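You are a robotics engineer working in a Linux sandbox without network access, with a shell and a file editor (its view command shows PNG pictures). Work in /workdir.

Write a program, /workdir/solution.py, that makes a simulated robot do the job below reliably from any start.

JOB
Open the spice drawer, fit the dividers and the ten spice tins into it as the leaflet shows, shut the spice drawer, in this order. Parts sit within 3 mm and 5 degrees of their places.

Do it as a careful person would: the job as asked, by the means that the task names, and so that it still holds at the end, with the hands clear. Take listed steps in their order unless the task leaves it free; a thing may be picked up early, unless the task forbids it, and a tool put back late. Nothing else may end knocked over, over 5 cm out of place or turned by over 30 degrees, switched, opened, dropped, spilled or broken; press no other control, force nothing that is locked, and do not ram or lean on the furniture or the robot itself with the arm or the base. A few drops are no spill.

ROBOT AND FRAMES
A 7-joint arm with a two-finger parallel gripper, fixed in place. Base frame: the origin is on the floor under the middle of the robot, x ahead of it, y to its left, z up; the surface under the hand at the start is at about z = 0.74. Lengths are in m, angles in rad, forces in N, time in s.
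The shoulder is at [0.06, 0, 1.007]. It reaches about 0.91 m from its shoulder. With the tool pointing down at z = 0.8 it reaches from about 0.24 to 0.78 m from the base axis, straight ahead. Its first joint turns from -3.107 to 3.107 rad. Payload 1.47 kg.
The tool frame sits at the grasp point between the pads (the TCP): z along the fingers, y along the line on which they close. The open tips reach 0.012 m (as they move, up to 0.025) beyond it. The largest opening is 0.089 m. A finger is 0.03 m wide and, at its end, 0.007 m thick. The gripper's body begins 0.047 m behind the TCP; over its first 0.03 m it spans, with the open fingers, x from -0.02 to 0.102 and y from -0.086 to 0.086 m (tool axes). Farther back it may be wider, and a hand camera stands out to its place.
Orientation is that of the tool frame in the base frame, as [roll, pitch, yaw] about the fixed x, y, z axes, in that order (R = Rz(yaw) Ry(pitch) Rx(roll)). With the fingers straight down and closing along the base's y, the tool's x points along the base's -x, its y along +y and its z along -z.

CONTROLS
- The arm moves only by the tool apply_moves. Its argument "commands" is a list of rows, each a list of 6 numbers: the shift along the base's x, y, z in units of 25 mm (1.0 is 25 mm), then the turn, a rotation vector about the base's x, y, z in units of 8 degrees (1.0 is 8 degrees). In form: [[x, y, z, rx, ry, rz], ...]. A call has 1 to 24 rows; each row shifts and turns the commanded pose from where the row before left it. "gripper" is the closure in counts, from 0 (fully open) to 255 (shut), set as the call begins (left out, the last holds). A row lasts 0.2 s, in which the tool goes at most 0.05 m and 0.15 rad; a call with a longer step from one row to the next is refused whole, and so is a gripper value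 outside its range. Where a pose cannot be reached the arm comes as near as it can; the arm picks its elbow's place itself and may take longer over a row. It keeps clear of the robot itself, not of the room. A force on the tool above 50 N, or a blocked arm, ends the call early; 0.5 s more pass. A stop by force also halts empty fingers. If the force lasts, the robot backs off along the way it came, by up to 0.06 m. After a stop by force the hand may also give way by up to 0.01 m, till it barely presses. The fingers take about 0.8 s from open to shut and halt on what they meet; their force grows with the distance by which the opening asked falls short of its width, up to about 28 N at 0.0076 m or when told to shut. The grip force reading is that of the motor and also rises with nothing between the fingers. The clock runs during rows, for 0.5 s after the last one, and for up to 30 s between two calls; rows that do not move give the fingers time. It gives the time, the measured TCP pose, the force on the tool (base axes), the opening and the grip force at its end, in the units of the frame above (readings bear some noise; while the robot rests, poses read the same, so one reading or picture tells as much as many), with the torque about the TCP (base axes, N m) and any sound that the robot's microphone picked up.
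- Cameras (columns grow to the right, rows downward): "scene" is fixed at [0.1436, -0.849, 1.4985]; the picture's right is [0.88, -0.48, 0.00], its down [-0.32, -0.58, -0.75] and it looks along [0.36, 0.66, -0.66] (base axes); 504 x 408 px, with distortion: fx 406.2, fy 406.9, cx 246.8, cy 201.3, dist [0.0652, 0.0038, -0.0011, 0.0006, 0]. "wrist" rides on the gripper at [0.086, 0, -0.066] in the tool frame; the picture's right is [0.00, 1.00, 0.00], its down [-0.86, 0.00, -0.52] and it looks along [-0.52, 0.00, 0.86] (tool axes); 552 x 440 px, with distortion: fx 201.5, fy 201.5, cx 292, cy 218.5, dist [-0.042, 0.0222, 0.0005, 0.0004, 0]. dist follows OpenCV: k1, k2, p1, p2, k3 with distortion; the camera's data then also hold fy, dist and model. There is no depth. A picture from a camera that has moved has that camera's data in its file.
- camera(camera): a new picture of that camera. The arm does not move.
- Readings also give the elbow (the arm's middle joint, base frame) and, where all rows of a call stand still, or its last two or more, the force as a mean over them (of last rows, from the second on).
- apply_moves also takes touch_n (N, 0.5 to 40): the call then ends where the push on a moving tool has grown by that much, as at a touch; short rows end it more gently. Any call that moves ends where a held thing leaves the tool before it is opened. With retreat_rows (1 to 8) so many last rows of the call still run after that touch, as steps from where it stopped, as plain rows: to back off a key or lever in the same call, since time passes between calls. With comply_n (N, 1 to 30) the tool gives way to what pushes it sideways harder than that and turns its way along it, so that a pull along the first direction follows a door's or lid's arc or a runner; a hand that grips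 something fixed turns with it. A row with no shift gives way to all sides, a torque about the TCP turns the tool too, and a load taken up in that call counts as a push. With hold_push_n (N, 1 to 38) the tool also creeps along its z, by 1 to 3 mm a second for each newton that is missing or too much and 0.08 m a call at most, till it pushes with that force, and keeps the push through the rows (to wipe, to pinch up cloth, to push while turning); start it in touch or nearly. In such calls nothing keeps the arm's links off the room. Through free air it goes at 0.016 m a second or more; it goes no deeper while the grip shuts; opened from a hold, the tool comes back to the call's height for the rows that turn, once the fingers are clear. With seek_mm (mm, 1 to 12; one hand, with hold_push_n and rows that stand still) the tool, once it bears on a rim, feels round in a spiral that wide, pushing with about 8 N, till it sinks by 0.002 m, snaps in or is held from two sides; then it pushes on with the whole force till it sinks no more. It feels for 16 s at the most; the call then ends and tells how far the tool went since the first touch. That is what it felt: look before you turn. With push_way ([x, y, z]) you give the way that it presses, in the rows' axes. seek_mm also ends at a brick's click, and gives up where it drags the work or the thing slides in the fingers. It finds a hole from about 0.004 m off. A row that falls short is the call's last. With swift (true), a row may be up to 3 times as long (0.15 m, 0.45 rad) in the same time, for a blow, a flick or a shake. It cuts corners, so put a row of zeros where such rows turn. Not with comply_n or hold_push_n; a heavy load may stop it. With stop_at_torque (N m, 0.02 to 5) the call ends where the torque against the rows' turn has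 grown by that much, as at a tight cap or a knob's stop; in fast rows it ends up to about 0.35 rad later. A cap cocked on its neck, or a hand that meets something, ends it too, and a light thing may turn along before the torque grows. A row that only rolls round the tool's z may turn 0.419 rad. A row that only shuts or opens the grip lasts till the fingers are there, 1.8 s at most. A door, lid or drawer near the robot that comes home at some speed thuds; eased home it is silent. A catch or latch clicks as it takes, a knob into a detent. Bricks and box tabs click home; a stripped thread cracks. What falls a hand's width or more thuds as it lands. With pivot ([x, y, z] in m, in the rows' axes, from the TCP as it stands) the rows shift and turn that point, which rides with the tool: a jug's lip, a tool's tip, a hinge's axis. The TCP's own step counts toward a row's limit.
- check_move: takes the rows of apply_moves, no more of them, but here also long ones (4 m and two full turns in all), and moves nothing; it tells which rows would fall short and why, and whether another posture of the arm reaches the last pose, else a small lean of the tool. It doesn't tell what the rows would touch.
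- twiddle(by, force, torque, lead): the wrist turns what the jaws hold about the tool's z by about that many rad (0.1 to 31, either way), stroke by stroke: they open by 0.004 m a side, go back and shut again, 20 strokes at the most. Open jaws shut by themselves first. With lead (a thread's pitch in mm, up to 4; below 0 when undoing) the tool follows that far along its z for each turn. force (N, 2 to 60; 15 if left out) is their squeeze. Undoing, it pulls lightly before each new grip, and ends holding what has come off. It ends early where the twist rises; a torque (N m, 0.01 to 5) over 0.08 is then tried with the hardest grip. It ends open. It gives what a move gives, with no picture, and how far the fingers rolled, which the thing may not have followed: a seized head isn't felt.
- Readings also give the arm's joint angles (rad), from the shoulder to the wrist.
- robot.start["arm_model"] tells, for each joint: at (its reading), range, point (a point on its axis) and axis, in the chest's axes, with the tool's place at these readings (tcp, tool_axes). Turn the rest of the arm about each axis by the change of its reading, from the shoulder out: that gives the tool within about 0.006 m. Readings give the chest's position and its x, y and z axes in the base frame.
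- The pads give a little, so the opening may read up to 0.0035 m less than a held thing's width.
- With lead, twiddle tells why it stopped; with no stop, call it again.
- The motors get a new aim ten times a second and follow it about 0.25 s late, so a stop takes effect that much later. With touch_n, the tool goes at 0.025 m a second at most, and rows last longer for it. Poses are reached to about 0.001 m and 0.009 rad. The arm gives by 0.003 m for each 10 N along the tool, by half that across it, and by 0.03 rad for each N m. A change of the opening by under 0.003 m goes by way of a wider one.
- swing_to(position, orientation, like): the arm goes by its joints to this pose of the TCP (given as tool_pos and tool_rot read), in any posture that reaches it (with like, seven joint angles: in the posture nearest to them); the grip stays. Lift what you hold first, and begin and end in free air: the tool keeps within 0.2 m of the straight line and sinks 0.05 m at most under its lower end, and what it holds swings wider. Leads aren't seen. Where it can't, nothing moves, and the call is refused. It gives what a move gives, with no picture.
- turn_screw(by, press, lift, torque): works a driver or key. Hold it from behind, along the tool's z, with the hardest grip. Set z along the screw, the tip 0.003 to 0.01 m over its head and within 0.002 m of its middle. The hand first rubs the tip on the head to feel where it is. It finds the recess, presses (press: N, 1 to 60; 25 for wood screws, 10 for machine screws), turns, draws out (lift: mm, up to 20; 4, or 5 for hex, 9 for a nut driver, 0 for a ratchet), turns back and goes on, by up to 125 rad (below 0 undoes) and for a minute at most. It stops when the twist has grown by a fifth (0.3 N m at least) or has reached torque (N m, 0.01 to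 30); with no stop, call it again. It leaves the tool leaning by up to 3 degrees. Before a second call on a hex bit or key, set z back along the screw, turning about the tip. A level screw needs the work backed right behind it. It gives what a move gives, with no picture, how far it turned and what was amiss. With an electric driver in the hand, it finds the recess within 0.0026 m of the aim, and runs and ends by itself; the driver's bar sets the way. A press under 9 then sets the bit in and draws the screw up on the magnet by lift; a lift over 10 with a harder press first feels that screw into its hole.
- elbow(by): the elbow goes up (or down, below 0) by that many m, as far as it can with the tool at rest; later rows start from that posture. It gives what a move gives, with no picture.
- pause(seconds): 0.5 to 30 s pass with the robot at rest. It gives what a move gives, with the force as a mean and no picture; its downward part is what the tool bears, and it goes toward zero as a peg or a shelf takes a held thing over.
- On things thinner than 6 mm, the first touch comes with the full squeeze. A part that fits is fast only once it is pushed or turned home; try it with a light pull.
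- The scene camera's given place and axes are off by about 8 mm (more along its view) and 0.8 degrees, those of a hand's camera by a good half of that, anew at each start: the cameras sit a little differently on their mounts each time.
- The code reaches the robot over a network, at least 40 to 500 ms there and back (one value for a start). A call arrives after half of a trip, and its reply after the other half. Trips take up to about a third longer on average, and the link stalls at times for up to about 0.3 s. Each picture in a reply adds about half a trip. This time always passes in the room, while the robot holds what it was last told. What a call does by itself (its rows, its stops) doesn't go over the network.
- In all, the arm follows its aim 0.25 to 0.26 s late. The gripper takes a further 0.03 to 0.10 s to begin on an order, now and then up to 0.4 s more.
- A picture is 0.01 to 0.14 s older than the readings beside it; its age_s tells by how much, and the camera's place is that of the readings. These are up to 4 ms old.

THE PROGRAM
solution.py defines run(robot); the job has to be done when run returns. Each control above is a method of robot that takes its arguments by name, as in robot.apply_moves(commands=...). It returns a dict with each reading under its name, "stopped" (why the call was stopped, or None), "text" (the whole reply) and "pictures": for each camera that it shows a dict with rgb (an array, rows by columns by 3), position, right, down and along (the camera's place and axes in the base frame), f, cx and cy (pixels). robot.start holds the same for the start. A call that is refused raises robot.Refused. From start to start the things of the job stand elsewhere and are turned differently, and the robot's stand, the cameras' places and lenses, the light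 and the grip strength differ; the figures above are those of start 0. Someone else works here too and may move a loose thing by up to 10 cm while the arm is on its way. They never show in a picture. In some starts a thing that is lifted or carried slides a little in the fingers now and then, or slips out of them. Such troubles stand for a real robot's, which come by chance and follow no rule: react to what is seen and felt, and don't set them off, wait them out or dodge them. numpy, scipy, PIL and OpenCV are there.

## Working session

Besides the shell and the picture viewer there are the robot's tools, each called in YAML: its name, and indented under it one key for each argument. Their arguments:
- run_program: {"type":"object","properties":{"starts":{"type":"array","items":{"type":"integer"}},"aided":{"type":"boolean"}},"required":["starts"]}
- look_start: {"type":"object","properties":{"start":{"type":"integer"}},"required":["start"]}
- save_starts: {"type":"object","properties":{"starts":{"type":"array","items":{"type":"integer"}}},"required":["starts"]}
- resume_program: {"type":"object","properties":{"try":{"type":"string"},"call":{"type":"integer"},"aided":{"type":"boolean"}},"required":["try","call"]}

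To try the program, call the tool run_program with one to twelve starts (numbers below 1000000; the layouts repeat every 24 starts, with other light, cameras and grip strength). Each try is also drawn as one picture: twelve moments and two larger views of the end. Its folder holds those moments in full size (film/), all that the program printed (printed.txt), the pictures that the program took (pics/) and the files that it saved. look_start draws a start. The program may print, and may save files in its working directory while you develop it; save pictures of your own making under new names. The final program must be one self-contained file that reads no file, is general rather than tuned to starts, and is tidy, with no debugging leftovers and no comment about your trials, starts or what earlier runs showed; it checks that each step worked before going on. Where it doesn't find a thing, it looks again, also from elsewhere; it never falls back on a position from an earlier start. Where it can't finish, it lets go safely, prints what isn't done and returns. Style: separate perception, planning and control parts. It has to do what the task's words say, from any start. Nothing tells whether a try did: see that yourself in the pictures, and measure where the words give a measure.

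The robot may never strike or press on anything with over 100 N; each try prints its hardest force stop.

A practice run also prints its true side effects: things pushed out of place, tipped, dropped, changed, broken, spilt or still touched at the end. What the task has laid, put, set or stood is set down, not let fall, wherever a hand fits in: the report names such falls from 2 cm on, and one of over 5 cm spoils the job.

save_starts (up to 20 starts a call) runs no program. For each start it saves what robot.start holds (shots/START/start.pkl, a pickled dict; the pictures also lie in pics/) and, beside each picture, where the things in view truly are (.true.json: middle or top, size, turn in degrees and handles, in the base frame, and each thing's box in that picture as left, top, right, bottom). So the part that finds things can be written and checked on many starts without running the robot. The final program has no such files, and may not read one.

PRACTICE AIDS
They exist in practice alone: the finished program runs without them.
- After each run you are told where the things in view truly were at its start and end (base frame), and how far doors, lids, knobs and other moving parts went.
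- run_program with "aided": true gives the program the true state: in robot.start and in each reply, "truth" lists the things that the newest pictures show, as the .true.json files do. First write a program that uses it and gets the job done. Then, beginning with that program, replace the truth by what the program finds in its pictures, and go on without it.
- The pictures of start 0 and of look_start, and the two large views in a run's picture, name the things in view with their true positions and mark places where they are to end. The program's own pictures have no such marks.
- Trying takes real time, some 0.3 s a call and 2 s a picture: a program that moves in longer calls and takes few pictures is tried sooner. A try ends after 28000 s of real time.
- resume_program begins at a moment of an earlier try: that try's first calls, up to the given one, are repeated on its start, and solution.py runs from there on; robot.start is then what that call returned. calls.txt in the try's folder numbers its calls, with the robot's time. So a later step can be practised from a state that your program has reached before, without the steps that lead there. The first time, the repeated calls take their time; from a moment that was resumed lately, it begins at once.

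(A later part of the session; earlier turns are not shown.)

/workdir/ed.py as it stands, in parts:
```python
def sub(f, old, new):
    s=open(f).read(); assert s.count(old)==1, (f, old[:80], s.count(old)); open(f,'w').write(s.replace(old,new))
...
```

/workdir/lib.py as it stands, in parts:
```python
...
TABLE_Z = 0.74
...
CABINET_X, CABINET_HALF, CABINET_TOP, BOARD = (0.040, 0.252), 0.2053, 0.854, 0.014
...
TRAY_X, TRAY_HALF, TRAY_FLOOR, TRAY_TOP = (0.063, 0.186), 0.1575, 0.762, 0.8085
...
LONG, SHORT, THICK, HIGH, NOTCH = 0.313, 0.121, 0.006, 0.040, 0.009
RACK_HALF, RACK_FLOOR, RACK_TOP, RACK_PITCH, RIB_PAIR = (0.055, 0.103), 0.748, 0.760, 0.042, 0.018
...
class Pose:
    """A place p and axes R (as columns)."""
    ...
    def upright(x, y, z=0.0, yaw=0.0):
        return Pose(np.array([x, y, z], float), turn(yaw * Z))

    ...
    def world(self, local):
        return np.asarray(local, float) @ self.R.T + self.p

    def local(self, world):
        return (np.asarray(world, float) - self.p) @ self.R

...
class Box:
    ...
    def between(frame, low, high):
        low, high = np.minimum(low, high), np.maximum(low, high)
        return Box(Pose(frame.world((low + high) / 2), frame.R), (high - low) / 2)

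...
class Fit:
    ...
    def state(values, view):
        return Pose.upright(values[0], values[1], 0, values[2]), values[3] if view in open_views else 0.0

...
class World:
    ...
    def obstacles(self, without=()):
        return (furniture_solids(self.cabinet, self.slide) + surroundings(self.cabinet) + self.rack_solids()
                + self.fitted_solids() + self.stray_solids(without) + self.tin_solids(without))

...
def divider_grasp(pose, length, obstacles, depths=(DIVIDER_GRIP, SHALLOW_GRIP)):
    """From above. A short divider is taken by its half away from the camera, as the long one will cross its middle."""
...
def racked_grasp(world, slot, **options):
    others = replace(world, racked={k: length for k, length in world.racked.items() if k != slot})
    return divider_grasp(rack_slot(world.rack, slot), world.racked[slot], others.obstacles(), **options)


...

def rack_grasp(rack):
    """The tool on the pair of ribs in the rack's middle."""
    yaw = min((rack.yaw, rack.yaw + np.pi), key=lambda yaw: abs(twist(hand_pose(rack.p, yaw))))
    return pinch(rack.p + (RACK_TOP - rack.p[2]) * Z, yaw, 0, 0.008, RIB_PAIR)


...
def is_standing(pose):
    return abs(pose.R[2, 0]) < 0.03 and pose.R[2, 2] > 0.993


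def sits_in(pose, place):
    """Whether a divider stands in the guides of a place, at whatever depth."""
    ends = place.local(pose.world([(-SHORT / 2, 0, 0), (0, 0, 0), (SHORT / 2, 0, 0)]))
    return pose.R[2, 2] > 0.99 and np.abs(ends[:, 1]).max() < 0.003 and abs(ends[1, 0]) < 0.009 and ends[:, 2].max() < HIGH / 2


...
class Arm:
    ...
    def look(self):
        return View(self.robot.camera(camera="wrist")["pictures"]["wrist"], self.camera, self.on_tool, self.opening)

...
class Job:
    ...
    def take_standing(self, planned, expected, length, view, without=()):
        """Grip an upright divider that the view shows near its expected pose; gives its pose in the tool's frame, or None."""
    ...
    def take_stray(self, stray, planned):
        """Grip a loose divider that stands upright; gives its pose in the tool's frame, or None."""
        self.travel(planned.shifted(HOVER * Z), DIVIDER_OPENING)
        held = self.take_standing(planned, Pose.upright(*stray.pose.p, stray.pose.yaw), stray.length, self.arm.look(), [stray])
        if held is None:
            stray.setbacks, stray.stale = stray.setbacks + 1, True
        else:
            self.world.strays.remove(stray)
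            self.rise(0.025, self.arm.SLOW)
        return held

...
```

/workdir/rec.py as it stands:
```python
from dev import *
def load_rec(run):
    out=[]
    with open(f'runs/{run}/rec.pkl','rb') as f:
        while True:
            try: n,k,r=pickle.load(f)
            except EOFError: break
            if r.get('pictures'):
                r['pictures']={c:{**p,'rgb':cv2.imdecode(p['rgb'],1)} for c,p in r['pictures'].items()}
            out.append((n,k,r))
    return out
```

```bash
cd /workdir; sed -n 485,550p src/b_see.py; sed -n 215,300p runs/018_start148/dev.txt | cut -c1-230
```

```text
    return plane.best_pose(yaws, lambda R: sum(weight * plane.mean_over(wood, offsets @ R.T) for weight, offsets in patterns))


def wood_view(view, white):
    """The view with wood made to stand out, and shadows played down."""
    red, _, blue = np.eye(3) * white.mean() / white
    return view.mixed(np.column_stack([1.5 * (red - blue), np.full(3, 0.07), np.zeros(3)]))


def divider_outline(length, eye):
    """A divider's outer edges as the eye sees them, and the near lips of the notches on top of the long one."""
    x, y, z = length / 2, THICK / 2, HIGH / 2
    notches = LONG_NOTCHES if length == LONG else []
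    stops = [-x, *(at + s * NOTCH / 2 for at in notches for s in (-1, 1)), x]
    along = [((a + 0.001, s * y, z), (b - 0.001, s * y, z)) for a, b in zip(stops[::2], stops[1::2]) for s in (-1, 1)]
    upright = [((e * x, s * y, 0.002 - z), (e * x, s * y, z - 0.002)) for e in (-1, 1) for s in (-1, 1)]
    lips = [(at + np.sign(eye[0] - at) * NOTCH / 2, z) for at in notches]
    ends = [(e * x, -z if e * eye[0] > x else z) for e in (-1, 1)]
    across = [((at, -0.5 * y, level), (at, 0.5 * y, level)) for at, level in lips + ends]
    return tuple(np.vstack(part) for part in zip(lines(along, 0.005), lines(upright, 0.005), lines(across, 0.0003)))


def fit_standing_divider(views, guess, length, solids):
    """Fit an upright divider whose height is known and whose place is known to a few millimetres."""
    fits = [fit_pose(views, guess.shifted(along * guess.R[:, 0]), partial(divider_outline, length), (0.004, 0.003, 0, 0, 0, 0.03),
                     (6, 4, 3, 2), solids, partial(divider_solid, length=length)) for along in (0, -0.006, 0.006)]
    return best_of(fits)


def rack_outline(eye):
    """The ends and top edges of the rack's ribs, and the rim of its base."""
    edges = [edge for slot in range(5) for s in (-1, 1) for edge in np.array(
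        rectangle((-RACK_HALF[0], RACK_HALF[0]), 0.0027, RACK_TOP)) + ((slot - 2) * RACK_PITCH + s * (RIB_PAIR / 2 - 0.0027)) * Y]
    return lines(edges + rectangle((-RACK_HALF[0], RACK_HALF[0]), RACK_HALF[1], RACK_FLOOR), 0.004)


def search_bare_rack(view, plane, yaws, white, solids):
    """Find the rack as a black patch of its size. Gives its frame and a score up to 1."""
    points = plane.points + (RACK_FLOOR + 0.003 - plane.frame.p[2]) * Z
    black = ((view.colours(points) / white).mean(-1) < 0.6) & view.sees(points, solids)
    inside = np.array(list(product(np.linspace(-1, 1, 23) * RACK_HALF[0], np.linspace(-1, 1, 43) * RACK_HALF[1], [0])))
    around = np.vstack([lines(rectangle((-RACK_HALF[0] - d, RACK_HALF[0] + d), RACK_HALF[1] + d, 0), plane.step)[0]
                        for d in (0.003, 0.007, 0.011)])
    return plane.best_pose(yaws, lambda R: plane.mean_over(black, inside @ R.T) - plane.mean_over(black, around @ R.T))


def locate_rack(view, plane, yaws, filled, white, solids):
    """The rack's frame, by its dividers if it holds any, and a score up to 1."""
    spread, reaches = (0.004, 0.004, 0, 0, 0, 0.03), (5, 3, 2, 2)
    if not filled:
        rough, score = search_bare_rack(view, plane, yaws, white, solids)
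        return fit_pose([view], rough, rack_outline, spread, reaches, solids)[0], score

    def outline(eye):
        slots = [(rack_slot(Pose.upright(0, 0), slot).p, length) for slot, length in filled.items()]
        parts = [(divider_outline(length, eye - at), at) for at, length in slots]
        return np.vstack([points + at for (points, _), at in parts]), np.vstack([tangents for (_, tangents), _ in parts])

    rough, score = search_rack(view, plane, filled, yaws, white, solids)
    return fit_pose([wood_view(view, white)], rough, outline, spread, reaches, solids)[0], score


# ======================================================================================
# Perception: parts that have fallen, and may lie any way
# ======================================================================================

    > press_home P[507.6 175.9 782. ]y-179.9 #122
      #123 t290 to [507.6 175.9 851.3] err [ 0.1  0.4 -1.5] [ 0.3  0.  -0.1] F[0.37, -0.08, 0.04] T[0.02, -0.01, -0.02] w0.1 q3 -0.05 q7 0.36 
      #124 t292 to [507.6 175.9 820.3] err [0.7 1.  5.9] [0.3 0.  0. ] F[-0.2, -0.1, 0.9] T[-0.02, 0.02, 0.01] w0.1 q3 -0.05 q7 0.36 STOP row 8: the force on the tool changed by
      #125 t293 to [507.7 176.1 838.2] err [0.3 0.4 1.2] [ 0.3 -0.1 -0.1] F[-0.1, 0.0, 0.4] T[-0.02, -0.04, 0.02] w0.1 q3 -0.05 q7 0.36 
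      #126 t294 to [507.8 176.2 868.5] err [-0.2 -1.6  0.2] [ 0.2 -0.1 -0.1] F[0.3, -0.7, 0.0] T[0.02, 0.01, -0.04] w0.1 q3 -0.05 q7 0.36 
    < press_home True
  > fit_divider 2 #126
    > fetch_divider 0.1210 #126
      > take_racked 0 #126
        #127 t298 to [414.6 322.1 851.6] err [-1.2  1.4  0.5] [-0.  0.  0.] F[0.8, 0.0, -0.4] T[0.03, 0.04, 0.04] w27.8 q3 0.10 q7 1.14 
        > spot_rack . P[470.6 395.3   0. ]y-13.2 #128
          = locate_rack P[470.8 395.8   0. ]y-13.2 0.72 (0.7s)
        < spot_rack True
        > take_standing P[414.9 322.6 791.6]y-13.2 P[451.7 314.  768. ]y-13.2 0.1210 . #128
          = fit_standing_divider moved [-0.  -0.4  0. ] -0.1 sup 0.91 err[ 0.5 -0.4  0. ] (0.1s)
          > take P[414.8 322.3 791.6]y-13.3 0.0060 0.0280 #128
            #129 t301 to [414.8 322.3 821.6] err [-1.4  1.3 -0.3] [-0.   0.   0.2] F[0.2, -0.9, -0.3] T[0.02, -0.03, 0.0] w27.8 q3 0.10 q7 1.17 
            #130 t303 to [414.8 322.3 791.6] err [-0.8  0.6  1.2] [-0.   0.   0.2] F[0.4, -0.2, 0.8] T[-0.01, -0.02, -0.01] w27.8 q3 0.08 q7 1.19 
          < take True
        < take_standing P[35.3  0.3 29. ]y180.0
        #132 t305 to [414.6 322.5 817. ] err [ 0.9  0.  -1. ] [-0.   0.   0.1] F[0.2, -0.4, -0.4] T[-0.03, -0.02, -0.02] w6.0 q3 0.09 q7 1.17 short divider in tool [35.2 -0.3 28.5] tilt 0 
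      < take_racked P[35.3  0.3 29. ]y180.0
    < fetch_divider P[35.3  0.3 29. ]y180.0
    > insert_divider 2 P[35.3  0.3 29. ]y180.0 #132
      #133 t309 to [469.  111.9 894.5] err [ 0.1 -1.4 -2.5] [-0.3 -0.1 -0. ] F[-0.6, -0.9, -0.4] T[0.01, 0.04, 0.01] w6.0 q3 -0.14 q7 0.34 short divider in tool [34.6  0.4 28.5] tilt 0 
      > see_held_divider P[35.3  0.3 29. ]y180.0 0.1210 #133
        = fit_held moved [ 1.   0.1 -0. ] [ 0.  -0.  -0.1] sup 0.83 err[ 0.8 -0.  -0.3] (0.0s)
        = locate_drawer 172.11 from 173.28 true [0.1717] (0.2s)
      < see_held_divider P[34.3  0.4 28.9]y-179.9
      #135 t311 to [471.2 112.  864. ] err [-0.1  0.3 -0.3] [-0.3 -0.1 -0.1] F[0.2, 0.0, -1.0] T[0.0, 0.01, 0.02] w6.0 q3 -0.14 q7 0.34 short divider in tool [34.6  0.2 29.2] tilt 0 
      #136 t316 to [471.2 112.  844. ] err [ 0.5  0.  -0.3] [-0.3 -0.1 -0.1] F[0.9, 0.2, 0.0] T[-0.02, 0.01, 0.01] w6.0 q3 -0.14 q7 0.34 short divider in tool [35.  -0.1 29.2] tilt 0 
      > ease_in P[34.3  0.4 28.9]y-179.9 #136
        #137 t318 to [471.3 112.  843.3] err [ 0.2 -0.1 -0.6] [-0.2 -0.1 -0.1] F[-0.09, 0.0, -0.09] T[0.02, 0.02, -0.01] w6.0 q3 -0.14 q7 0.34 short divider in tool [35.1 -0.2 29.3] tilt 0 
      < ease_in True
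      #138 t321 to [471.3 111.9 802.5] err [-0.3 -0.   3.9] [-0.2 -0.1 -0. ] F[0.5, 0.2, -0.1] T[0.0, 0.0, -0.02] w6.0 q3 -0.14 q7 0.33 spice drawer in tool [ 2.7 31.8 26.1] tilt None STOP row 14: the force on the tool changed b
    < insert_divider True
    #140 t323 to [471.3 111.9 836.4] err [-1.4 -0.4 -1.2] [-0.1 -0.1 -0. ] F[-0.4, 0.6, -0.3] T[-0.01, 0.0, 0.01] w18.1 q3 -0.14 q7 0.34 
    > press_home P[508.8 111.7 782. ]y-179.9 #140
      #141 t325 to [508.8 111.7 851.3] err [ 0.2 -1.1 -1. ] [0.3 0.2 0.3] F[0.0, -0.2, -0.8] T[0.03, -0.02, -0.02] w0.1 q3 -0.15 q7 0.20 
      #142 t328 to [508.8 111.7 820.3] err [ 1.  -0.1  6.1] [0. 0. 0.] F[-0.9, -0.7, 0.8] T[0.03, 0.01, 0.01] w0.1 q3 -0.15 q7 0.21 STOP row 8: the force on the tool changed by
      #143 t328 to [509.  111.6 838.4] err [ 1.2  0.3 -0.8] [0. 0. 0.] F[0.6, 0.4, 0.0] T[0.0, 0.02, 0.0] w0.1 q3 -0.15 q7 0.21 
      #144 t329 to [509.4 111.7 868.2] err [-0.2  1.7  0.7] [0. 0. 0.] F[-0.4, 0.4, -0.3] T[0.0, -0.03, 0.02] w0.1 q3 -0.15 q7 0.23 
    < press_home True
  > fit_divider 3 #144
    > fetch_divider 0.1210 #144
      > take_racked 3 #144
    > find_stray SP[480.4 436.7 768. ]y-13.2 #144
      > look_at_drawer  #144
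        #145 t333 to [466.5  79.5 970. ] err [ 0.1  0.3 -1.2] [-0.1 -0.1  0. ] F[-0.71, -0.11, 0.16] T[0.02, -0.01, 0.01] w88.4 q3 -0.16 q7 0.22 
        = locate_drawer 170.59 from 172.11 true [0.1702] (2.0s)
      #147 t339 to [519.3 405.3 938. ] err [-0.1  0.4  1.3] [-0.1 -0.   0. ] F[-0.4, -0.6, 0.5] T[-0.02, -0.03, 0.03] w88.4 q3 0.08 q7 1.43 
      #149 t343 to [515.1 472.7 938. ] err [ 0.5 -1.2 -0.9] [-0.1 -0.1 -0. ] F[-0.6, 0.6, 1.1] T[-0.01, 0.01, 0.0] w88.4 q3 0.32 q7 0.10 
      #151 t347 to [447.6 474.4 938. ] err [-0.9 -1.  -0.5] [-0.1 -0.2  0.2] F[0.02, -0.08, -0.05] T[0.03, 0.01, 0.02] w88.4 q3 0.61 q7 -1.20 
      = locate_fallen_divider True P[479.4 435.5 769.9]y167.8 z-row [ -0.   0. 100.] err[-0.6 -1.5  1.9] true [(-13.0, 0, [0.748, 0.788])] (11.0s)
    > fetch_divider 0.1210 #152
      = plan_grasp w6 o20 P[491.3 432.9 795.6]y-12.2 in part [-12.2   0.   25.7] lean [-0. -0.  0.] cost 0.06 (1.9s)
      > right_divider SP[479.4 435.5 769.9]y167.8 . #152
        > grip_fallen . . #152
          > reach_in . #152
            #153 t365 to [491.3 432.9 855.6] err [-0.2 -1.2  0.6] [ 0.2 -0.   0.4] F[1.1, -0.8, 0.2] T[-0.01, -0.03, -0.03] w20.0 q3 0.16 q7 1.05 
            #154 t367 to [491.3 432.9 820.6] err [-1.5 -0.3  0.3] [0.1 0.1 0.4] F[-0.1, 0.4, -0.9] T[0.01, 0.01, 0.03] w20.0 q3 0.15 q7 1.06 
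            #155 t368 to [491.3 432.9 820.6] err [-0.7  0.6  0.3] [ 0.2 -0.  -0.1] F[-0.4, 0.9, -0.8] T[-0.01, -0.01, -0.02] w20.0 q3 0.15 q7 1.07 
            #156 t371 to [491.3 432.9 795.6] err [-0.8  0.5 -1. ] [ 0.1  0.1 -0. ] F[0.2, 0.4, -0.4] T[-0.01, -0.02, 0.01] w20.0 q3 0.15 q7 1.07 
          < reach_in True
        < grip_fallen P[-11.1   0.   24.8]y180.0
        > lift_out  #157
          #158 t375 to [491.1 433.1 840.3] err [-0.1  0.3 -0.6] [ 0.2 -0.1 -0. ] F[0.0, 0.5, -0.1] T[0.0, 0.02, 0.01] w6.0 q3 0.15 q7 1.07 short divider in tool [-10.3  -0.3  26.7] tilt 0 
        > stand_divider P[-11.1   0.   24.8]y180.0 0.1210 #158
          #159 t380 to [621.6  12.  968.8] err [-1.8  0.6 -0.4] [-0.  -0.3 -0.3] F[0.06, -0.56, -0.04] T[0.01, 0.03, 0.0] w6.0 q3 0.11 q7 -1.52 short divider in tool [-10.5   0.1  26.4] tilt 0 
          #160 t384 to [621.6  12.  878.8] err [-0.6 -0.1 21.7] [-0.  -0.3 -0.3] F[-0.6, -1.0, 1.0] T[0.03, 0.06, 0.03] w6.0 q3 0.11 q7 -1.51 short divider in tool [-10.8  -0.1  26.5] tilt 0 STOP row 20: the force on the tool chan
          #163 t388 to [621.3  12.1 935.5] err [-0.7  0.2  0.8] [ 0.  -0.3  0.3] F[-0.6, -0.4, -0.9] T[0.0, -0.04, 0.01] w27.8 q3 0.12 q7 -1.52 
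    > find_stray SP[621.6   0.8 874. ]y-89.9 #163
      > look_at_drawer  #163
        #164 t392 to [466.5  79.5 970. ] err [-0.9 -1.1 -0.5] [-0.  -0.1 -0.1] F[-0.19, -0.06, 0.0] T[-0.01, 0.0, 0.01] w88.9 q3 0.15 q7 0.16 
        = locate_drawer 170.49 from 170.59 true [0.1702] (2.0s)
      #166 t399 to [ 626.  -49. 1044.] err [ 0.6 -0.7 -0.7] [-0.3 -0.1  0. ] F[0.19, -0.26, 0.11] T[-0.03, 0.0, 0.01] w88.9 q3 0.01 q7 1.40 
      #168 t402 to [ 671.6    0.9 1044. ] err [ 0.  -0.5 -0.5] [-0.1 -0.1 -0.1] F[-0.05, -0.02, 0.5] T[-0.03, -0.01, 0.03] w88.9 q3 0.21 q7 0.06 
      #170 t406 to [ 625.9   50.6 1044. ] err [-1.5 -1.7  0.2] [ 0.1 -0.2 -0.1] F[0.13, 0.22, 0.13] T[0.0, 0.02, 0.01] w88.9 q3 0.44 q7 -1.31 
      = locate_fallen_divider True P[620.4  -0.3 873.6]y-90.4 z-row [ -3.6 -12.5  99.2] err[-0.6 -1.3 -0.4] true [(90.0, 0, [0.854, 0.894])] (8.4s)
    > fetch_divider 0.1210 #171
      = plan_grasp w6 o28 P[623.6  -1.3 899.1]y89.6 in part [ 0.   0.  25.7] lean [ 2.1  7.2 -0. ] cost 0.00 (2.5s)
      > right_divider SP[620.4  -0.3 873.6]y-90.4 . #171
        > grip_fallen . . #171
          > reach_in . #171
            #172 t419 to [631.   -3.4 958.6] err [-1.5 -1.5  0.7] [0.  0.  0.2] F[0.1, -1.5, 0.1] T[0.02, 0.0, 0.01] w28.1 q3 0.45 q7 -1.48 
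            #173 t421 to [626.7  -2.2 923.9] err [-1.1  0.3  0.1] [0.  0.  0.3] F[-0.2, -0.8, 0.1] T[0.01, -0.02, 0.0] w28.1 q3 0.44 q7 -1.47 
```

```bash
cd /workdir; sed -n 540,700p src/e_job.py; cat src/d_control.py
```

```text
        """Follow an upright tin to where it is now and grip it; gives its pose in the tool's frame, or None."""
        arm, world = self.arm, self.world
        for _ in range(4):
            planned, expected = choose_grasp(world, name), world.tins[name]
            if planned is None:
                break
            opening = TIN_RELEASE if world.in_tray(expected) else TIN_OPENING
            self.travel(planned.shifted(HOVER * Z), opening)
            if not self.spot_tin(name, 0.15):
                self.find_tin(name, expected.p)
            moved = world.tins[name].p - expected.p
            if np.linalg.norm(moved) < 0.006 and is_upright(world.tins[name]):
                if np.linalg.norm(arm.pose.p - planned.p) > HOVER + 0.01:
                    self.travel(planned.shifted(HOVER * Z), opening)
                if self.take(planned.shifted(moved), 2 * TIN_RADIUS, opening):
                    return arm.pose.inverse() @ Pose.upright(*world.tins[name].p, hand_angles(arm.pose)[0])
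                self.find_tin(name, expected.p)
        return None

    def set_tin_down(self, name, tool, held, floor):
        """Lower the held tin, which may have slid down the fingers, till it rests on a floor and let go; tells whether it got that far."""
        arm = self.arm
        if not all(arm.move([tool.shifted(0.004 * Z)], touch=3) for _ in range(2)):
            arm.move([tool.shifted(-0.007 * Z)], arm.CREEP, touch=2.5)
        if arm.pose.p[2] > tool.p[2] + (CELL_GRIP + 0.0015 if floor == TRAY_FLOOR else TABLE_GRIP + 0.006):
            return False
        arm.settle(tool.at_height(arm.pose.p[2] + 0.0005), 0.001 if floor == TRAY_FLOOR else 0.003, held.world([(0, 0, -TIN_HEIGHT / 2)]))
        self.world.tins[name] = Pose.upright(*(arm.pose @ held).p[:2], floor + TIN_HEIGHT / 2)
        arm.open(TIN_RELEASE)
        self.rise(0.016, 0.004)
        self.rise(HOVER - 0.016)
        return True

    def lay_tin_aside(self, name, held):
        taken = []
        for _ in range(3):
            tool = plan_parking(self.world, name, held, taken)
            if tool is None:
                break
            self.travel(tool.shifted(0.035 * Z), load=sagging(tin_solid(held)), without=[name])
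            if self.set_tin_down(name, tool, held, TABLE_Z):
                return
            taken.append(tin_solid(tool @ held))
        raise Unfinished(f"there is no room for the {name} tin")

    def park_tin(self, name, setbacks=0):
        """Stand a tin on a free place of the table, or else come a step nearer to that."""
        world = self.world
        try:
            held = self.take_tin(name, any_tin_grasp)
            if held is None:
                self.find_tin(name, world.tins[name].p)
                solid, others = tin_solid(world.tins[name]), world.solids([name])
                grasp = plan_grasp(solid, others, setbacks)
                if grasp is None:
                    self.shift_fallen(solid, others)
                else:
                    held = self.grip_fallen(solid, grasp)
                if held is None:
                    self.find_tin(name, solid.pose.p)
                    return
                self.lift_out()
            self.lay_tin_aside(name, held)
        except Slipped:
            self.find_tin(name, self.leave_slipped())

    def place_tin(self, name, cell, held):
        """Set the held tin into its cell; tells whether it went in."""
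        arm, world = self.arm, self.world
        if self.tin_miss(name, cell) < 0.009 and self.set_tin_down(name, cell_place(world.drawer, cell) @ held.inverse(), held, TRAY_FLOOR):
            return True
        above = cell_place(world.drawer, cell).at_height(PANEL_Z[1] + TIN_HEIGHT / 2)
        self.travel(above @ held.inverse(), load=tin_solid(held).surface(), without=[name])
        for attempt in range(3):
            view = arm.look()
            pose, fit = fit_held(view, view.tool @ held, tin_outline)
            slid = (view.tool @ held).local(pose.world(-TIN_HEIGHT / 2 * Z))[:2]
            if fit.support > 0.5 and (attempt or np.linalg.norm(slid) > 0.005):
                held = view.tool.inverse() @ pose
            self.check_slide(view, [tin_solid(pose)])
            tool = cell_place(world.drawer, cell) @ held.inverse()
            arm.move([tool.shifted(0.052 * Z)])
            if self.set_tin_down(name, tool, held, TRAY_FLOOR):
                return True
            arm.move([above @ held.inverse()])
        return False

    def tin_miss(self, name, cell):
        return np.linalg.norm(self.world.tins[name].p - cell_place(self.world.drawer, cell).p)

    def fit_tin(self, name, cell):
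        for attempt in range(14):
            self.keep_drawer_open()
            held = self.take_tin(name, upright_tin_grasp)
            try:
                if held is None:
                    self.park_tin(name, attempt // 3)
                elif not self.place_tin(name, cell, held):
                    self.lay_tin_aside(name, held)
                elif self.spot_tin(name, 0.045) and self.tin_miss(name, cell) < 0.0018:
                    return
            except Slipped:
                self.find_tin(name, self.leave_slipped())
        raise Unfinished(f"the {name} tin could not be fitted")

    def tin_stays(self, name, cell):
        """Whether a fitted tin is still seen at its place."""
        self.travel(upright_tin_grasp(self.world, name).shifted(HOVER * Z), TIN_RELEASE)
        return self.spot_tin(name, 0.045) and self.tin_miss(name, cell) < 0.0023

    # ---- The whole ----

    def survey(self):
        self.find_cabinet()
        self.read_leaflet()
        if self.world.rack is None:
            self.find_rack()
        self.rack_home = self.world.rack
        views = [self.look_from(*spot) for spot in TIN_VIEWS]
        self.shut_views += views
        self.world.cabinet, _ = fit_cabinet(self.shut_views, self.world.cabinet)
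        self.find_tins(list(TIN_COLOURS), views)

    def fit_dividers(self):
        for index in range(5):
            self.fit_divider(index)

    def fit_tins(self):
        """Fit the tins, then look at each once more, as the later ones may have brushed the earlier."""
        due = cells = [(name, cell) for cell, name in enumerate(self.plan)]
        for _ in range(4):
            for name, cell in due:
                self.fit_tin(name, cell)
            due = [(name, cell) for name, cell in cells if not self.tin_stays(name, cell)]
            if not due:
                return
        raise Unfinished("the tins do not stay at their places")

    def withdraw(self):
        """Set down whatever is still held, and take the hand away."""
        arm = self.arm
        if arm.gripped:
            width, arm.gripped = arm.gripped, None
            arm.move([arm.pose.at_height(TABLE_Z + 0.03)], touch=3)
            arm.open(width + 0.01)
        arm.move([drawn_in(arm.pose.at_height(max(arm.pose.p[2], 1.03)))])


def run(robot):
    job = Job(robot)
    steps = [("look over the table", job.survey), ("clear the drawer's way", job.make_way), ("open the drawer", job.open_drawer),
             ("fit the dividers", job.fit_dividers), ("fit the tins", job.fit_tins), ("shut the drawer", job.shut_drawer),
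             ("put the rack back", job.return_rack)]
    try:
        while steps:
            steps[0][1]()
            print("Done:", steps.pop(0)[0])
    except Exception as trouble:
        print(f"Stopped: {trouble}. Not done:", "; ".join(step for step, _ in steps))
    job.withdraw()

# ======================================================================================
# Control
# ======================================================================================

class Slipped(Exception):
    """The part has left the fingers."""


class Unfinished(Exception):
    """The job cannot go on."""


class Arm:
    """The arm, its gripper and its cameras. A stride is the way that the tool goes in one row."""
    BRISK, LADEN, SLOW, CREEP = 0.047, 0.036, 0.01, 0.002
    REST = [0.0] * 6

    def __init__(self, robot):
        self.robot, self.state = robot, robot.start
        self.camera = Camera()
        self.on_tool = self.pose.inverse() @ View(robot.start["pictures"]["wrist"], self.camera).given
        self.aim = self.pose    # the commanded pose, from which rows are counted
        self.gripped = None     # the width of what the fingers hold

    @property
    def pose(self):
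        return Pose(np.array(self.state["tool_pos"], float), Rotation.from_euler("xyz", self.state["tool_rot"]).as_matrix())

    @property
    def opening(self):
        return self.state["width"]

    @property
    def force(self):
        return np.array(self.state.get("mean force", self.state["wrist_force"]), float)

    @property
    def torque(self):
        return np.array(self.state["wrist_torque"], float)

    @property
    def contorted(self):
        """Whether the wrist has flipped over, or the upper arm has twisted or swung far out."""
        joints, aside = self.state["joint angles"], unit(np.cross(Z, wrist_joints(self.pose)[1] - SHOULDER))
        return joints[5] < -0.2 or abs(joints[2]) > 1.5 or abs(aside @ (self.state["elbow"] - SHOULDER)) > 0.13

    def look(self):
        return View(self.robot.camera(camera="wrist")["pictures"]["wrist"], self.camera, self.on_tool, self.opening)

    def look_at_scene(self):
        return View(self.robot.camera(camera="scene")["pictures"]["scene"], Camera())

    def send(self, rows, **options):
        """Run rows; tells whether they were stopped early."""
        for first in range(0, len(rows), 24):
            self.state = self.robot.apply_moves(commands=rows[first:first + 24], **options)
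            if self.state["stopped"] is not None:
                return True
        return False

    def track_aim(self, aim):
        """The tool wavers round its commanded pose; the larger a miss, the more it counts as a change of that pose."""
        shift, tilt = self.pose.p - aim.p, turn_vector(self.pose.R @ aim.R.T)
        if np.linalg.norm(self.force) > 2.5 and np.linalg.norm(shift) < 0.005:
            self.aim = aim
        else:
            self.aim = Pose(aim.p + shift * min(1, np.linalg.norm(shift) / 0.005),
                            turn(tilt * min(1, np.linalg.norm(tilt) / 0.035)) @ aim.R)

    def move(self, goals, stride=None, touch=None, opening=None, dwell=0):
        """Go through these poses in turn, then rest for some rows; tells whether the move was stopped early."""
        stride = stride or (self.LADEN if self.gripped else self.BRISK)
        rows, here, way = [], self.aim, unit(goals[-1].p - self.aim.p)
        for goal in goals:
            if np.linalg.norm(goal.p - here.p) < 0.004 and goal is not goals[-1] and np.allclose(goal.R, here.R, atol=0.02):
                continue
            rows += [self.REST] if rows else []
            for pose in way_between(here, goal, stride):
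                rows.append([*((pose.p - here.p) / 0.025).tolist(), *(turn_vector(pose.R @ here.R.T) / np.radians(8)).tolist()])
                here = pose
        options = {"touch_n": touch, "gripper": None if opening is None else self.counts(opening)}
        stopped = self.send(rows + [self.REST] * dwell, **{name: value for name, value in options.items() if value is not None})
        if self.gripped and stopped and touch is None:
            self.send([self.REST] * 2)
        self.track_aim(here.shifted(way * (way @ (self.pose.p - here.p))) if stopped else here)
        if self.gripped and self.opening < self.gripped - 0.003:
            self.open(self.gripped + 0.01)
            raise Slipped
        return stopped

    def settle(self, goal, tolerance, marks=((0, 0, 0),), tries=4):
        """Correct the pose till these points in the tool's frame are over their places; gives the miss left."""
        for attempt in range(tries + 1):
            miss = np.linalg.norm((self.pose.world(marks) - goal.world(marks)) * (1, 1, 0.4), axis=1).max()
            if miss < tolerance or attempt == tries:
                return miss
            self.move([goal])

    def swing(self, point):
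        """Go by the joints to a high point, with the hand upright and the elbow up."""
        tool = hand_pose(point, bearing(point) + np.pi)
        self.state = self.robot.swing_to(position=tool.p.tolist(), orientation=Rotation.from_matrix(tool.R).as_euler("xyz").tolist(),
                                         like=[float(bearing(point)), -0.2, 0.0, 1.9, 0.0, 1.4, 0.0])
        self.track_aim(tool)

    @staticmethod
    def counts(opening):
        return int(np.clip(round(255 * (1 - opening / FULL_OPENING)), 0, 255))

    def open(self, opening):
        self.gripped = None
        self.send([self.REST], gripper=self.counts(opening))

    def squeeze(self, width):
        """Shut the fingers; tells whether they hold something of about this width."""
        self.send([self.REST], gripper=255)
        holds = width - 0.0035 < self.opening < width + 0.003
        self.gripped = self.opening if holds else None
        return holds
```

```bash
cd /workdir; grep -n "is_standing\|stray_grasp" src/*.py; sed -n 1,120p src/c_plan.py; grep -n "RACK_FLOOR\b.*=\|TRAY_FLOOR.*=\|CABINET_TOP.*=\|TABLE_Z.*=" src/a_base.py
```

```text
src/c_plan.py:388:def stray_grasp(world, stray):
src/c_plan.py:390:    if is_standing(stray.pose) and stray.setbacks < 2:
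src/c_plan.py:450:def is_standing(pose):
src/e_job.py:431:            planned = stray_grasp(world, stray)

# ======================================================================================
# Planning: what is known of the table
# ======================================================================================

@dataclass(eq=False)
class Stray:
    """A divider that is neither in the rack nor fitted."""
    pose: Pose
    length: float
    setbacks: int = 0           # how often it has resisted being taken or pressed home
    stale: bool = False         # whether it may have moved since it was seen

    @property
    def solid(self):
        return divider_solid(self.pose, self.length)


@dataclass
class World:
    cabinet: Pose = None
    slide: float = 0.0
    white: np.ndarray = None                        # the table's colour in the wrist camera
    tins: dict = field(default_factory=dict)        # name: pose
    rack: Pose = None
    racked: dict = field(default_factory=lambda: {0: SHORT, 1: SHORT, 2: SHORT, 3: SHORT, 4: LONG})
    fitted: set = field(default_factory=set)        # indices into divider_places
    strays: list = field(default_factory=list)

    @property
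    def drawer(self):
        return drawer_frame(self.cabinet, self.slide)

    def rack_solids(self):
        if self.rack is None:
            return []
        return [rack_solid(self.rack)] + [divider_solid(rack_slot(self.rack, slot), length) for slot, length in self.racked.items()]

    def fitted_solids(self):
        return [divider_solid(*place) for k, place in enumerate(divider_places(self.drawer)) if k in self.fitted]

    def stray_solids(self, without=()):
        return [stray.solid for stray in self.strays if stray not in without]

    def tin_solids(self, without=()):
        return [tin_solid(pose) for name, pose in self.tins.items() if name not in without]

    def hiders(self, without=()):
        """What may stand between a camera and a part."""
        return furniture_hiders(self.cabinet, self.slide) + self.fitted_solids() + self.stray_solids(without) + self.tin_solids(without)

    def backdrop(self, part):
        """The plain things, and the things whose colours may be taken for those of a fallen divider or tin."""
        rack, *racked = self.rack_solids()
        greys, woods = [rack, *furniture_solids(self.cabinet, self.slide)], racked + self.fitted_solids() + self.stray_solids([part])
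        alike = woods if isinstance(part, Stray) else greys if part in GREY_TINS else []
        return ([table_solid(self.cabinet), *(solid for solid in greys + woods if solid not in alike)],
                alike + surroundings(self.cabinet) + self.tin_solids([part]))

    def obstacles(self, without=()):
        return (furniture_solids(self.cabinet, self.slide) + surroundings(self.cabinet) + self.rack_solids()
                + self.fitted_solids() + self.stray_solids(without) + self.tin_solids(without))

    def solids(self, without=()):
        return self.obstacles(without) + [table_solid(self.cabinet)]

    def in_tray(self, pose):
        x, y, z = self.drawer.local(pose.p)
        return TRAY_X[0] < x < TRAY_X[1] and abs(y) < TRAY_HALF and TRAY_FLOOR < z < CABINET_TOP

    def blocks_tray(self, stray):
        """Whether a loose divider is in or over the tray."""
        x, y, z = self.drawer.local(stray.solid.surface()).T
        return np.any((PANEL_X[0] < x) & (x < TRAY_X[1] + BACK_WALL) & (abs(y) < TRAY_HALF + SIDE_WALL) & (z > TRAY_FLOOR))

    def move_drawer(self, slide):
        def carried(pose):
            return pose.shifted((self.slide - slide) * self.cabinet.R[:, 0]) if self.in_tray(pose) else pose

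        self.tins = {name: carried(pose) for name, pose in self.tins.items()}
        for stray in self.strays:
            stray.pose = carried(stray.pose)
        self.slide = slide

    def opened(self):
        return replace(self, slide=TRAVEL)


def surroundings(cabinet):
    """Room for the leaflet, and for whatever stands beyond the table's ends."""
    spans = [((LEAFLET_FOOT - 0.03, LEAFLET_Y[0], TABLE_Z), (TABLE_X[1], LEAFLET_Y[1], 0.86)),
             ((LEAFLET_FOOT + 0.04, LEAFLET_Y[0], TABLE_Z), (TABLE_X[1], LEAFLET_Y[1], 1.02))]
    spans += [((TABLE_X[0], s * 0.72, TABLE_Z), (TABLE_X[1], s * 0.9, 0.95)) for s in (-1, 1)]
    return [Box.between(cabinet, np.array(low), np.array(high)) for low, high in spans]


class HeightMap:
    """How high things stand around the robot, each widened by a margin."""
    STEP, HALF = 0.002, 1.1

    def __init__(self, solids, margin):
        self.heights = np.full((int(2 * self.HALF / self.STEP),) * 2, TABLE_Z, np.float32)
        for points in sorted((solid.surface(0.1) for solid in solids), key=lambda points: points[:, 2].max()):
            widened = (points[:, None] + circle(margin, 12)[0]).reshape(-1, 3)
            cv2.fillConvexPoly(self.heights, cv2.convexHull(self.cells(widened)), float(points[:, 2].max()))

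    def cells(self, points):
        return np.clip(np.round((points[..., :2] + self.HALF) / self.STEP), 0, len(self.heights) - 1).astype(np.int32)

    def headroom(self, points):
        """The least height of these points over what stands beneath them."""
        cells = self.cells(points)
        return float((points[..., 2] - self.heights[cells[..., 1], cells[..., 0]]).min())


# ======================================================================================
# Planning: reach and ways
# ======================================================================================

def wrist_joints(tool):
23:TABLE_Z = 0.74
25:CABINET_X, CABINET_HALF, CABINET_TOP, BOARD = (0.040, 0.252), 0.2053, 0.854, 0.014
28:TRAY_X, TRAY_HALF, TRAY_FLOOR, TRAY_TOP = (0.063, 0.186), 0.1575, 0.762, 0.8085
38:RACK_HALF, RACK_FLOOR, RACK_TOP, RACK_PITCH, RIB_PAIR = (0.055, 0.103), 0.748, 0.760, 0.042, 0.018
```

```bash
cd /workdir; cat exp/dropdiv.py; cat build.sh; cat ed.py
```

```text
# ---------------- forced drops (development only) ----------------
P_DIVIDER, P_TIN = 1.0, 0.0
RNG = []
def arm_drops():
    send = Arm.send
    def dropping(self, rows, **o):
        k = getattr(self, 'drop_in', None)
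        if k is None or not self.gripped or 'gripper' in o or o.get('touch_n'): return send(self, rows, **o)
        if len(rows) <= k:
            self.drop_in -= len(rows); return send(self, rows, **o)
        self.drop_in = None
        tilt = np.r_[0, 0, 0, RNG[0].normal(size=2).clip(-1.5, 1.5) * 0.45, 0]
        reps = int(RNG[0].integers(1, 6)) if self.gripped > 0.043 and self.pose.p[2] > 0.85 else 1
        send(self, rows[:k] + [tilt.tolist()] * reps)
        send(self, [rows[k]], gripper=self.counts(self.gripped + 0.012))
        send(self, [(-tilt).tolist()] * reps, gripper=255)
        log('DROP at', self.pose.p * 1e3, 'after', k)
        self.aim = self.pose
        self.open(self.gripped + 0.01)
        raise Slipped
    Arm.send = dropping
    for name, p in (('fit_divider', P_DIVIDER), ('fit_tin', P_TIN)):
        def armed(self, *a, f=getattr(Job, name), p=p):
            if not RNG: RNG.append(np.random.default_rng(int(abs(self.world.cabinet.p[0]) * 1e7) % 100000))
            self.arm.drop_in = int(RNG[0].integers(3, 12)) if RNG[0].random() < p else None
            try: return f(self, *a)
            except Unfinished as e:
                print('FAILED', a, e); log('FAILED', a, e); self.withdraw()
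                if self.world.strays: raise
            finally: self.arm.drop_in = None
        setattr(Job, name, armed)
arm_drops()
Job.fit_tins = lambda self: None
Job.return_rack = lambda self: None
Job.slide_drawer_ = Job.slide_drawer
Job.shut_drawer = lambda self: None
#!/bin/bash
# ./build.sh            dev build;  ./build.sh final   clean build;  ./build.sh STATEFILE EXPFILE   resume build
cd /workdir
cat src/a_base.py src/b_see.py src/c_plan.py src/d_control.py src/e_job.py > lib.py
if [ "$1" = final ]; then cp lib.py solution.py
elif [ -n "$1" ]; then (cat lib.py src/z_dev.py $2; echo -n "STATE = "; cat $1; echo) > solution.py
else (cat lib.py src/z_dev.py; echo "STATE = None") > solution.py; fi
python -c "import lib, solution" && (python -m pyflakes lib.py 2>/dev/null; true)
def sub(f, old, new):
    s=open(f).read(); assert s.count(old)==1, (f, old[:80], s.count(old)); open(f,'w').write(s.replace(old,new))
def between(f, start, end, new):
    s=open(f).read(); assert s.count(start)==1, (f,start,s.count(start)); i=s.index(start); j=s.index(end,i+len(start)) if end else len(s); open(f,'w').write(s[:i]+new+s[j:])
A,B,C,D,J='src/a_base.py','src/b_see.py','src/c_plan.py','src/d_control.py','src/e_job.py'
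```

```bash
cd /workdir; cat > /tmp/e1.py <<'EOF'
from ed import *
between(C, 'def stray_grasp(world, stray):', 'def rack_grasp', '''def standing_pose(pose):
    """The pose of a divider that stands about upright, set straight on the floor beneath it; else None."""
    if abs(pose.R[2, 0]) > 0.07 or pose.R[2, 2] < 0.97:
        return None
    foot = pose.p[2] - HIGH / 2
    floor = next((floor for floor in (TABLE_Z, RACK_FLOOR, TRAY_FLOOR, CABINET_TOP) if abs(floor - foot) < 0.004), foot)
    return Pose.upright(*pose.p[:2], floor + HIGH / 2, pose.yaw)


def stray_grasp(world, stray):
    """The usual grasp on a loose divider, if that stands upright and has not resisted it."""
    pose = standing_pose(stray.pose)
    if pose is None or stray.setbacks > 1:
        return None
    return divider_grasp(pose, stray.length, world.obstacles([stray]))


''')
between(C, 'def is_standing(pose):', 'def sits_in', '')
sub(J, "held = self.take_standing(planned, Pose.upright(*stray.pose.p, stray.pose.yaw), stray.length, self.arm.look(), [stray])",
       "held = self.take_standing(planned, standing_pose(stray.pose), stray.length, self.arm.look(), [stray])")
EOF
python /tmp/e1.py; ./build.sh; cat > /tmp/t148.py <<'EOF'
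import sys; sys.path.insert(0,'/workdir')
from st import *
import lib
from lib import *
for n in (144,152,171,200):
    try:
        s=state('018_start148', n); w=s['w']
    except Exception as e: print(n,e); continue
    print(n, w.racked, [(np.round(x.pose.p,3), np.round(x.pose.R[2],2)) for x in w.strays], np.round(w.cabinet.local(w.rack.p),3))
    for x in w.strays: print('  ', stray_grasp(w,x))
    for slot in w.racked: print('  slot',slot, racked_grasp(w,slot))
EOF
cat st.py; ls runs/018_start148 | head -40; python /tmp/t148.py
```

```text
from rec import *
import ast, os, sys
def unplain(x):
    if isinstance(x, list): return [unplain(v) for v in x]
    if isinstance(x, tuple) and x and x[0] == 'Stray': return Stray(unplain(x[1]), x[2])
    if isinstance(x, tuple) and x and x[0] == 'Pose': return Pose(np.array(x[1]), np.array(x[2]))
    if isinstance(x, tuple) and x and x[0] == 'array': return np.array(x[1])
    if isinstance(x, dict): return {k: unplain(v) for k, v in x.items()}
    return x
def states(run): return sorted(int(f[6:-4]) for f in os.listdir(f'runs/{run}') if f.startswith('state_'))
def state(run,n=None):
    n=max(k for k in states(run) if n is None or k<=n)
    st=unplain(ast.literal_eval(open(f'runs/{run}/state_{n}.txt').read())); st['w']=World(**{k:v for k,v in st['world'].items() if k in World.__dataclass_fields__}); cam=Camera(); cam.error=st['error']; st['cam']=cam
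    return st
def views(R,st,idx):
    out=[]
    for i in idx:
        w=next(R[j][2]['width'] for j in range(i,-1,-1) if 'width' in R[j][2])
        out.append(View(R[i][2]['pictures']['wrist'],st['cam'],st['on_tool'],w))
    return out
def cams(R,after=0): return [i for i in range(after,len(R)) if R[i][0]=='camera' and 'wrist' in R[i][2]['pictures']]
def crop(v,p,r=90,s=2):
    u=np.round(v.project(p)).astype(int); im=cv2.copyMakeBorder(bgr(v),r,r,r,r,cv2.BORDER_CONSTANT)
    u=np.clip(u,0,[im.shape[1]-2*r-1,im.shape[0]-2*r-1])
    return cv2.resize(im[u[1]:u[1]+2*r,u[0]:u[0]+2*r],None,fx=s,fy=s,interpolation=cv2.INTER_CUBIC)
calls.txt
dev.txt
film
film.png
pics
printed.txt
rec.pkl
solution.py
state_107.txt
state_126.txt
state_144.txt
state_152.txt
state_163.txt
state_171.txt
state_183.txt
state_191.txt
state_203.txt
state_211.txt
state_222.txt
state_23.txt
state_230.txt
state_242.txt
state_250.txt
state_261.txt
state_269.txt
state_280.txt
state_288.txt
state_300.txt
state_310.txt
state_321.txt
state_329.txt
state_343.txt
state_351.txt
state_365.txt
state_373.txt
state_388.txt
state_39.txt
state_396.txt
state_407.txt
state_415.txt
144 {2: 0.121} [(array([0.48, 0.44, 0.77]), array([0., 0., 1.]))] [-0.09  0.32  0.  ]
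   None
  slot 2 None
152 {2: 0.121} [(array([0.48, 0.44, 0.77]), array([-0.,  0.,  1.]))] [-0.09  0.32  0.  ]
   None
  slot 2 None
171 {2: 0.121} [(array([ 0.62, -0.  ,  0.87]), array([-0.04, -0.12,  0.99]))] [-0.09  0.32  0.  ]
   Pose(p=array([ 0.62, -0.03,  0.9 ]), R=array([[ 0.01,  1.  ,  0.  ],
       [ 1.  , -0.01,  0.  ],
       [ 0.  ,  0.  , -1.  ]]))
  slot 2 None
200 {2: 0.121} [(array([0.62, 0.  , 0.88]), array([ 0.05, -0.12,  0.99]))] [-0.09  0.32  0.  ]
   Pose(p=array([0.62, 0.03, 0.9 ]), R=array([[ 0., -1.,  0.],
       [-1., -0.,  0.],
       [ 0.,  0., -1.]]))
  slot 2 None
```

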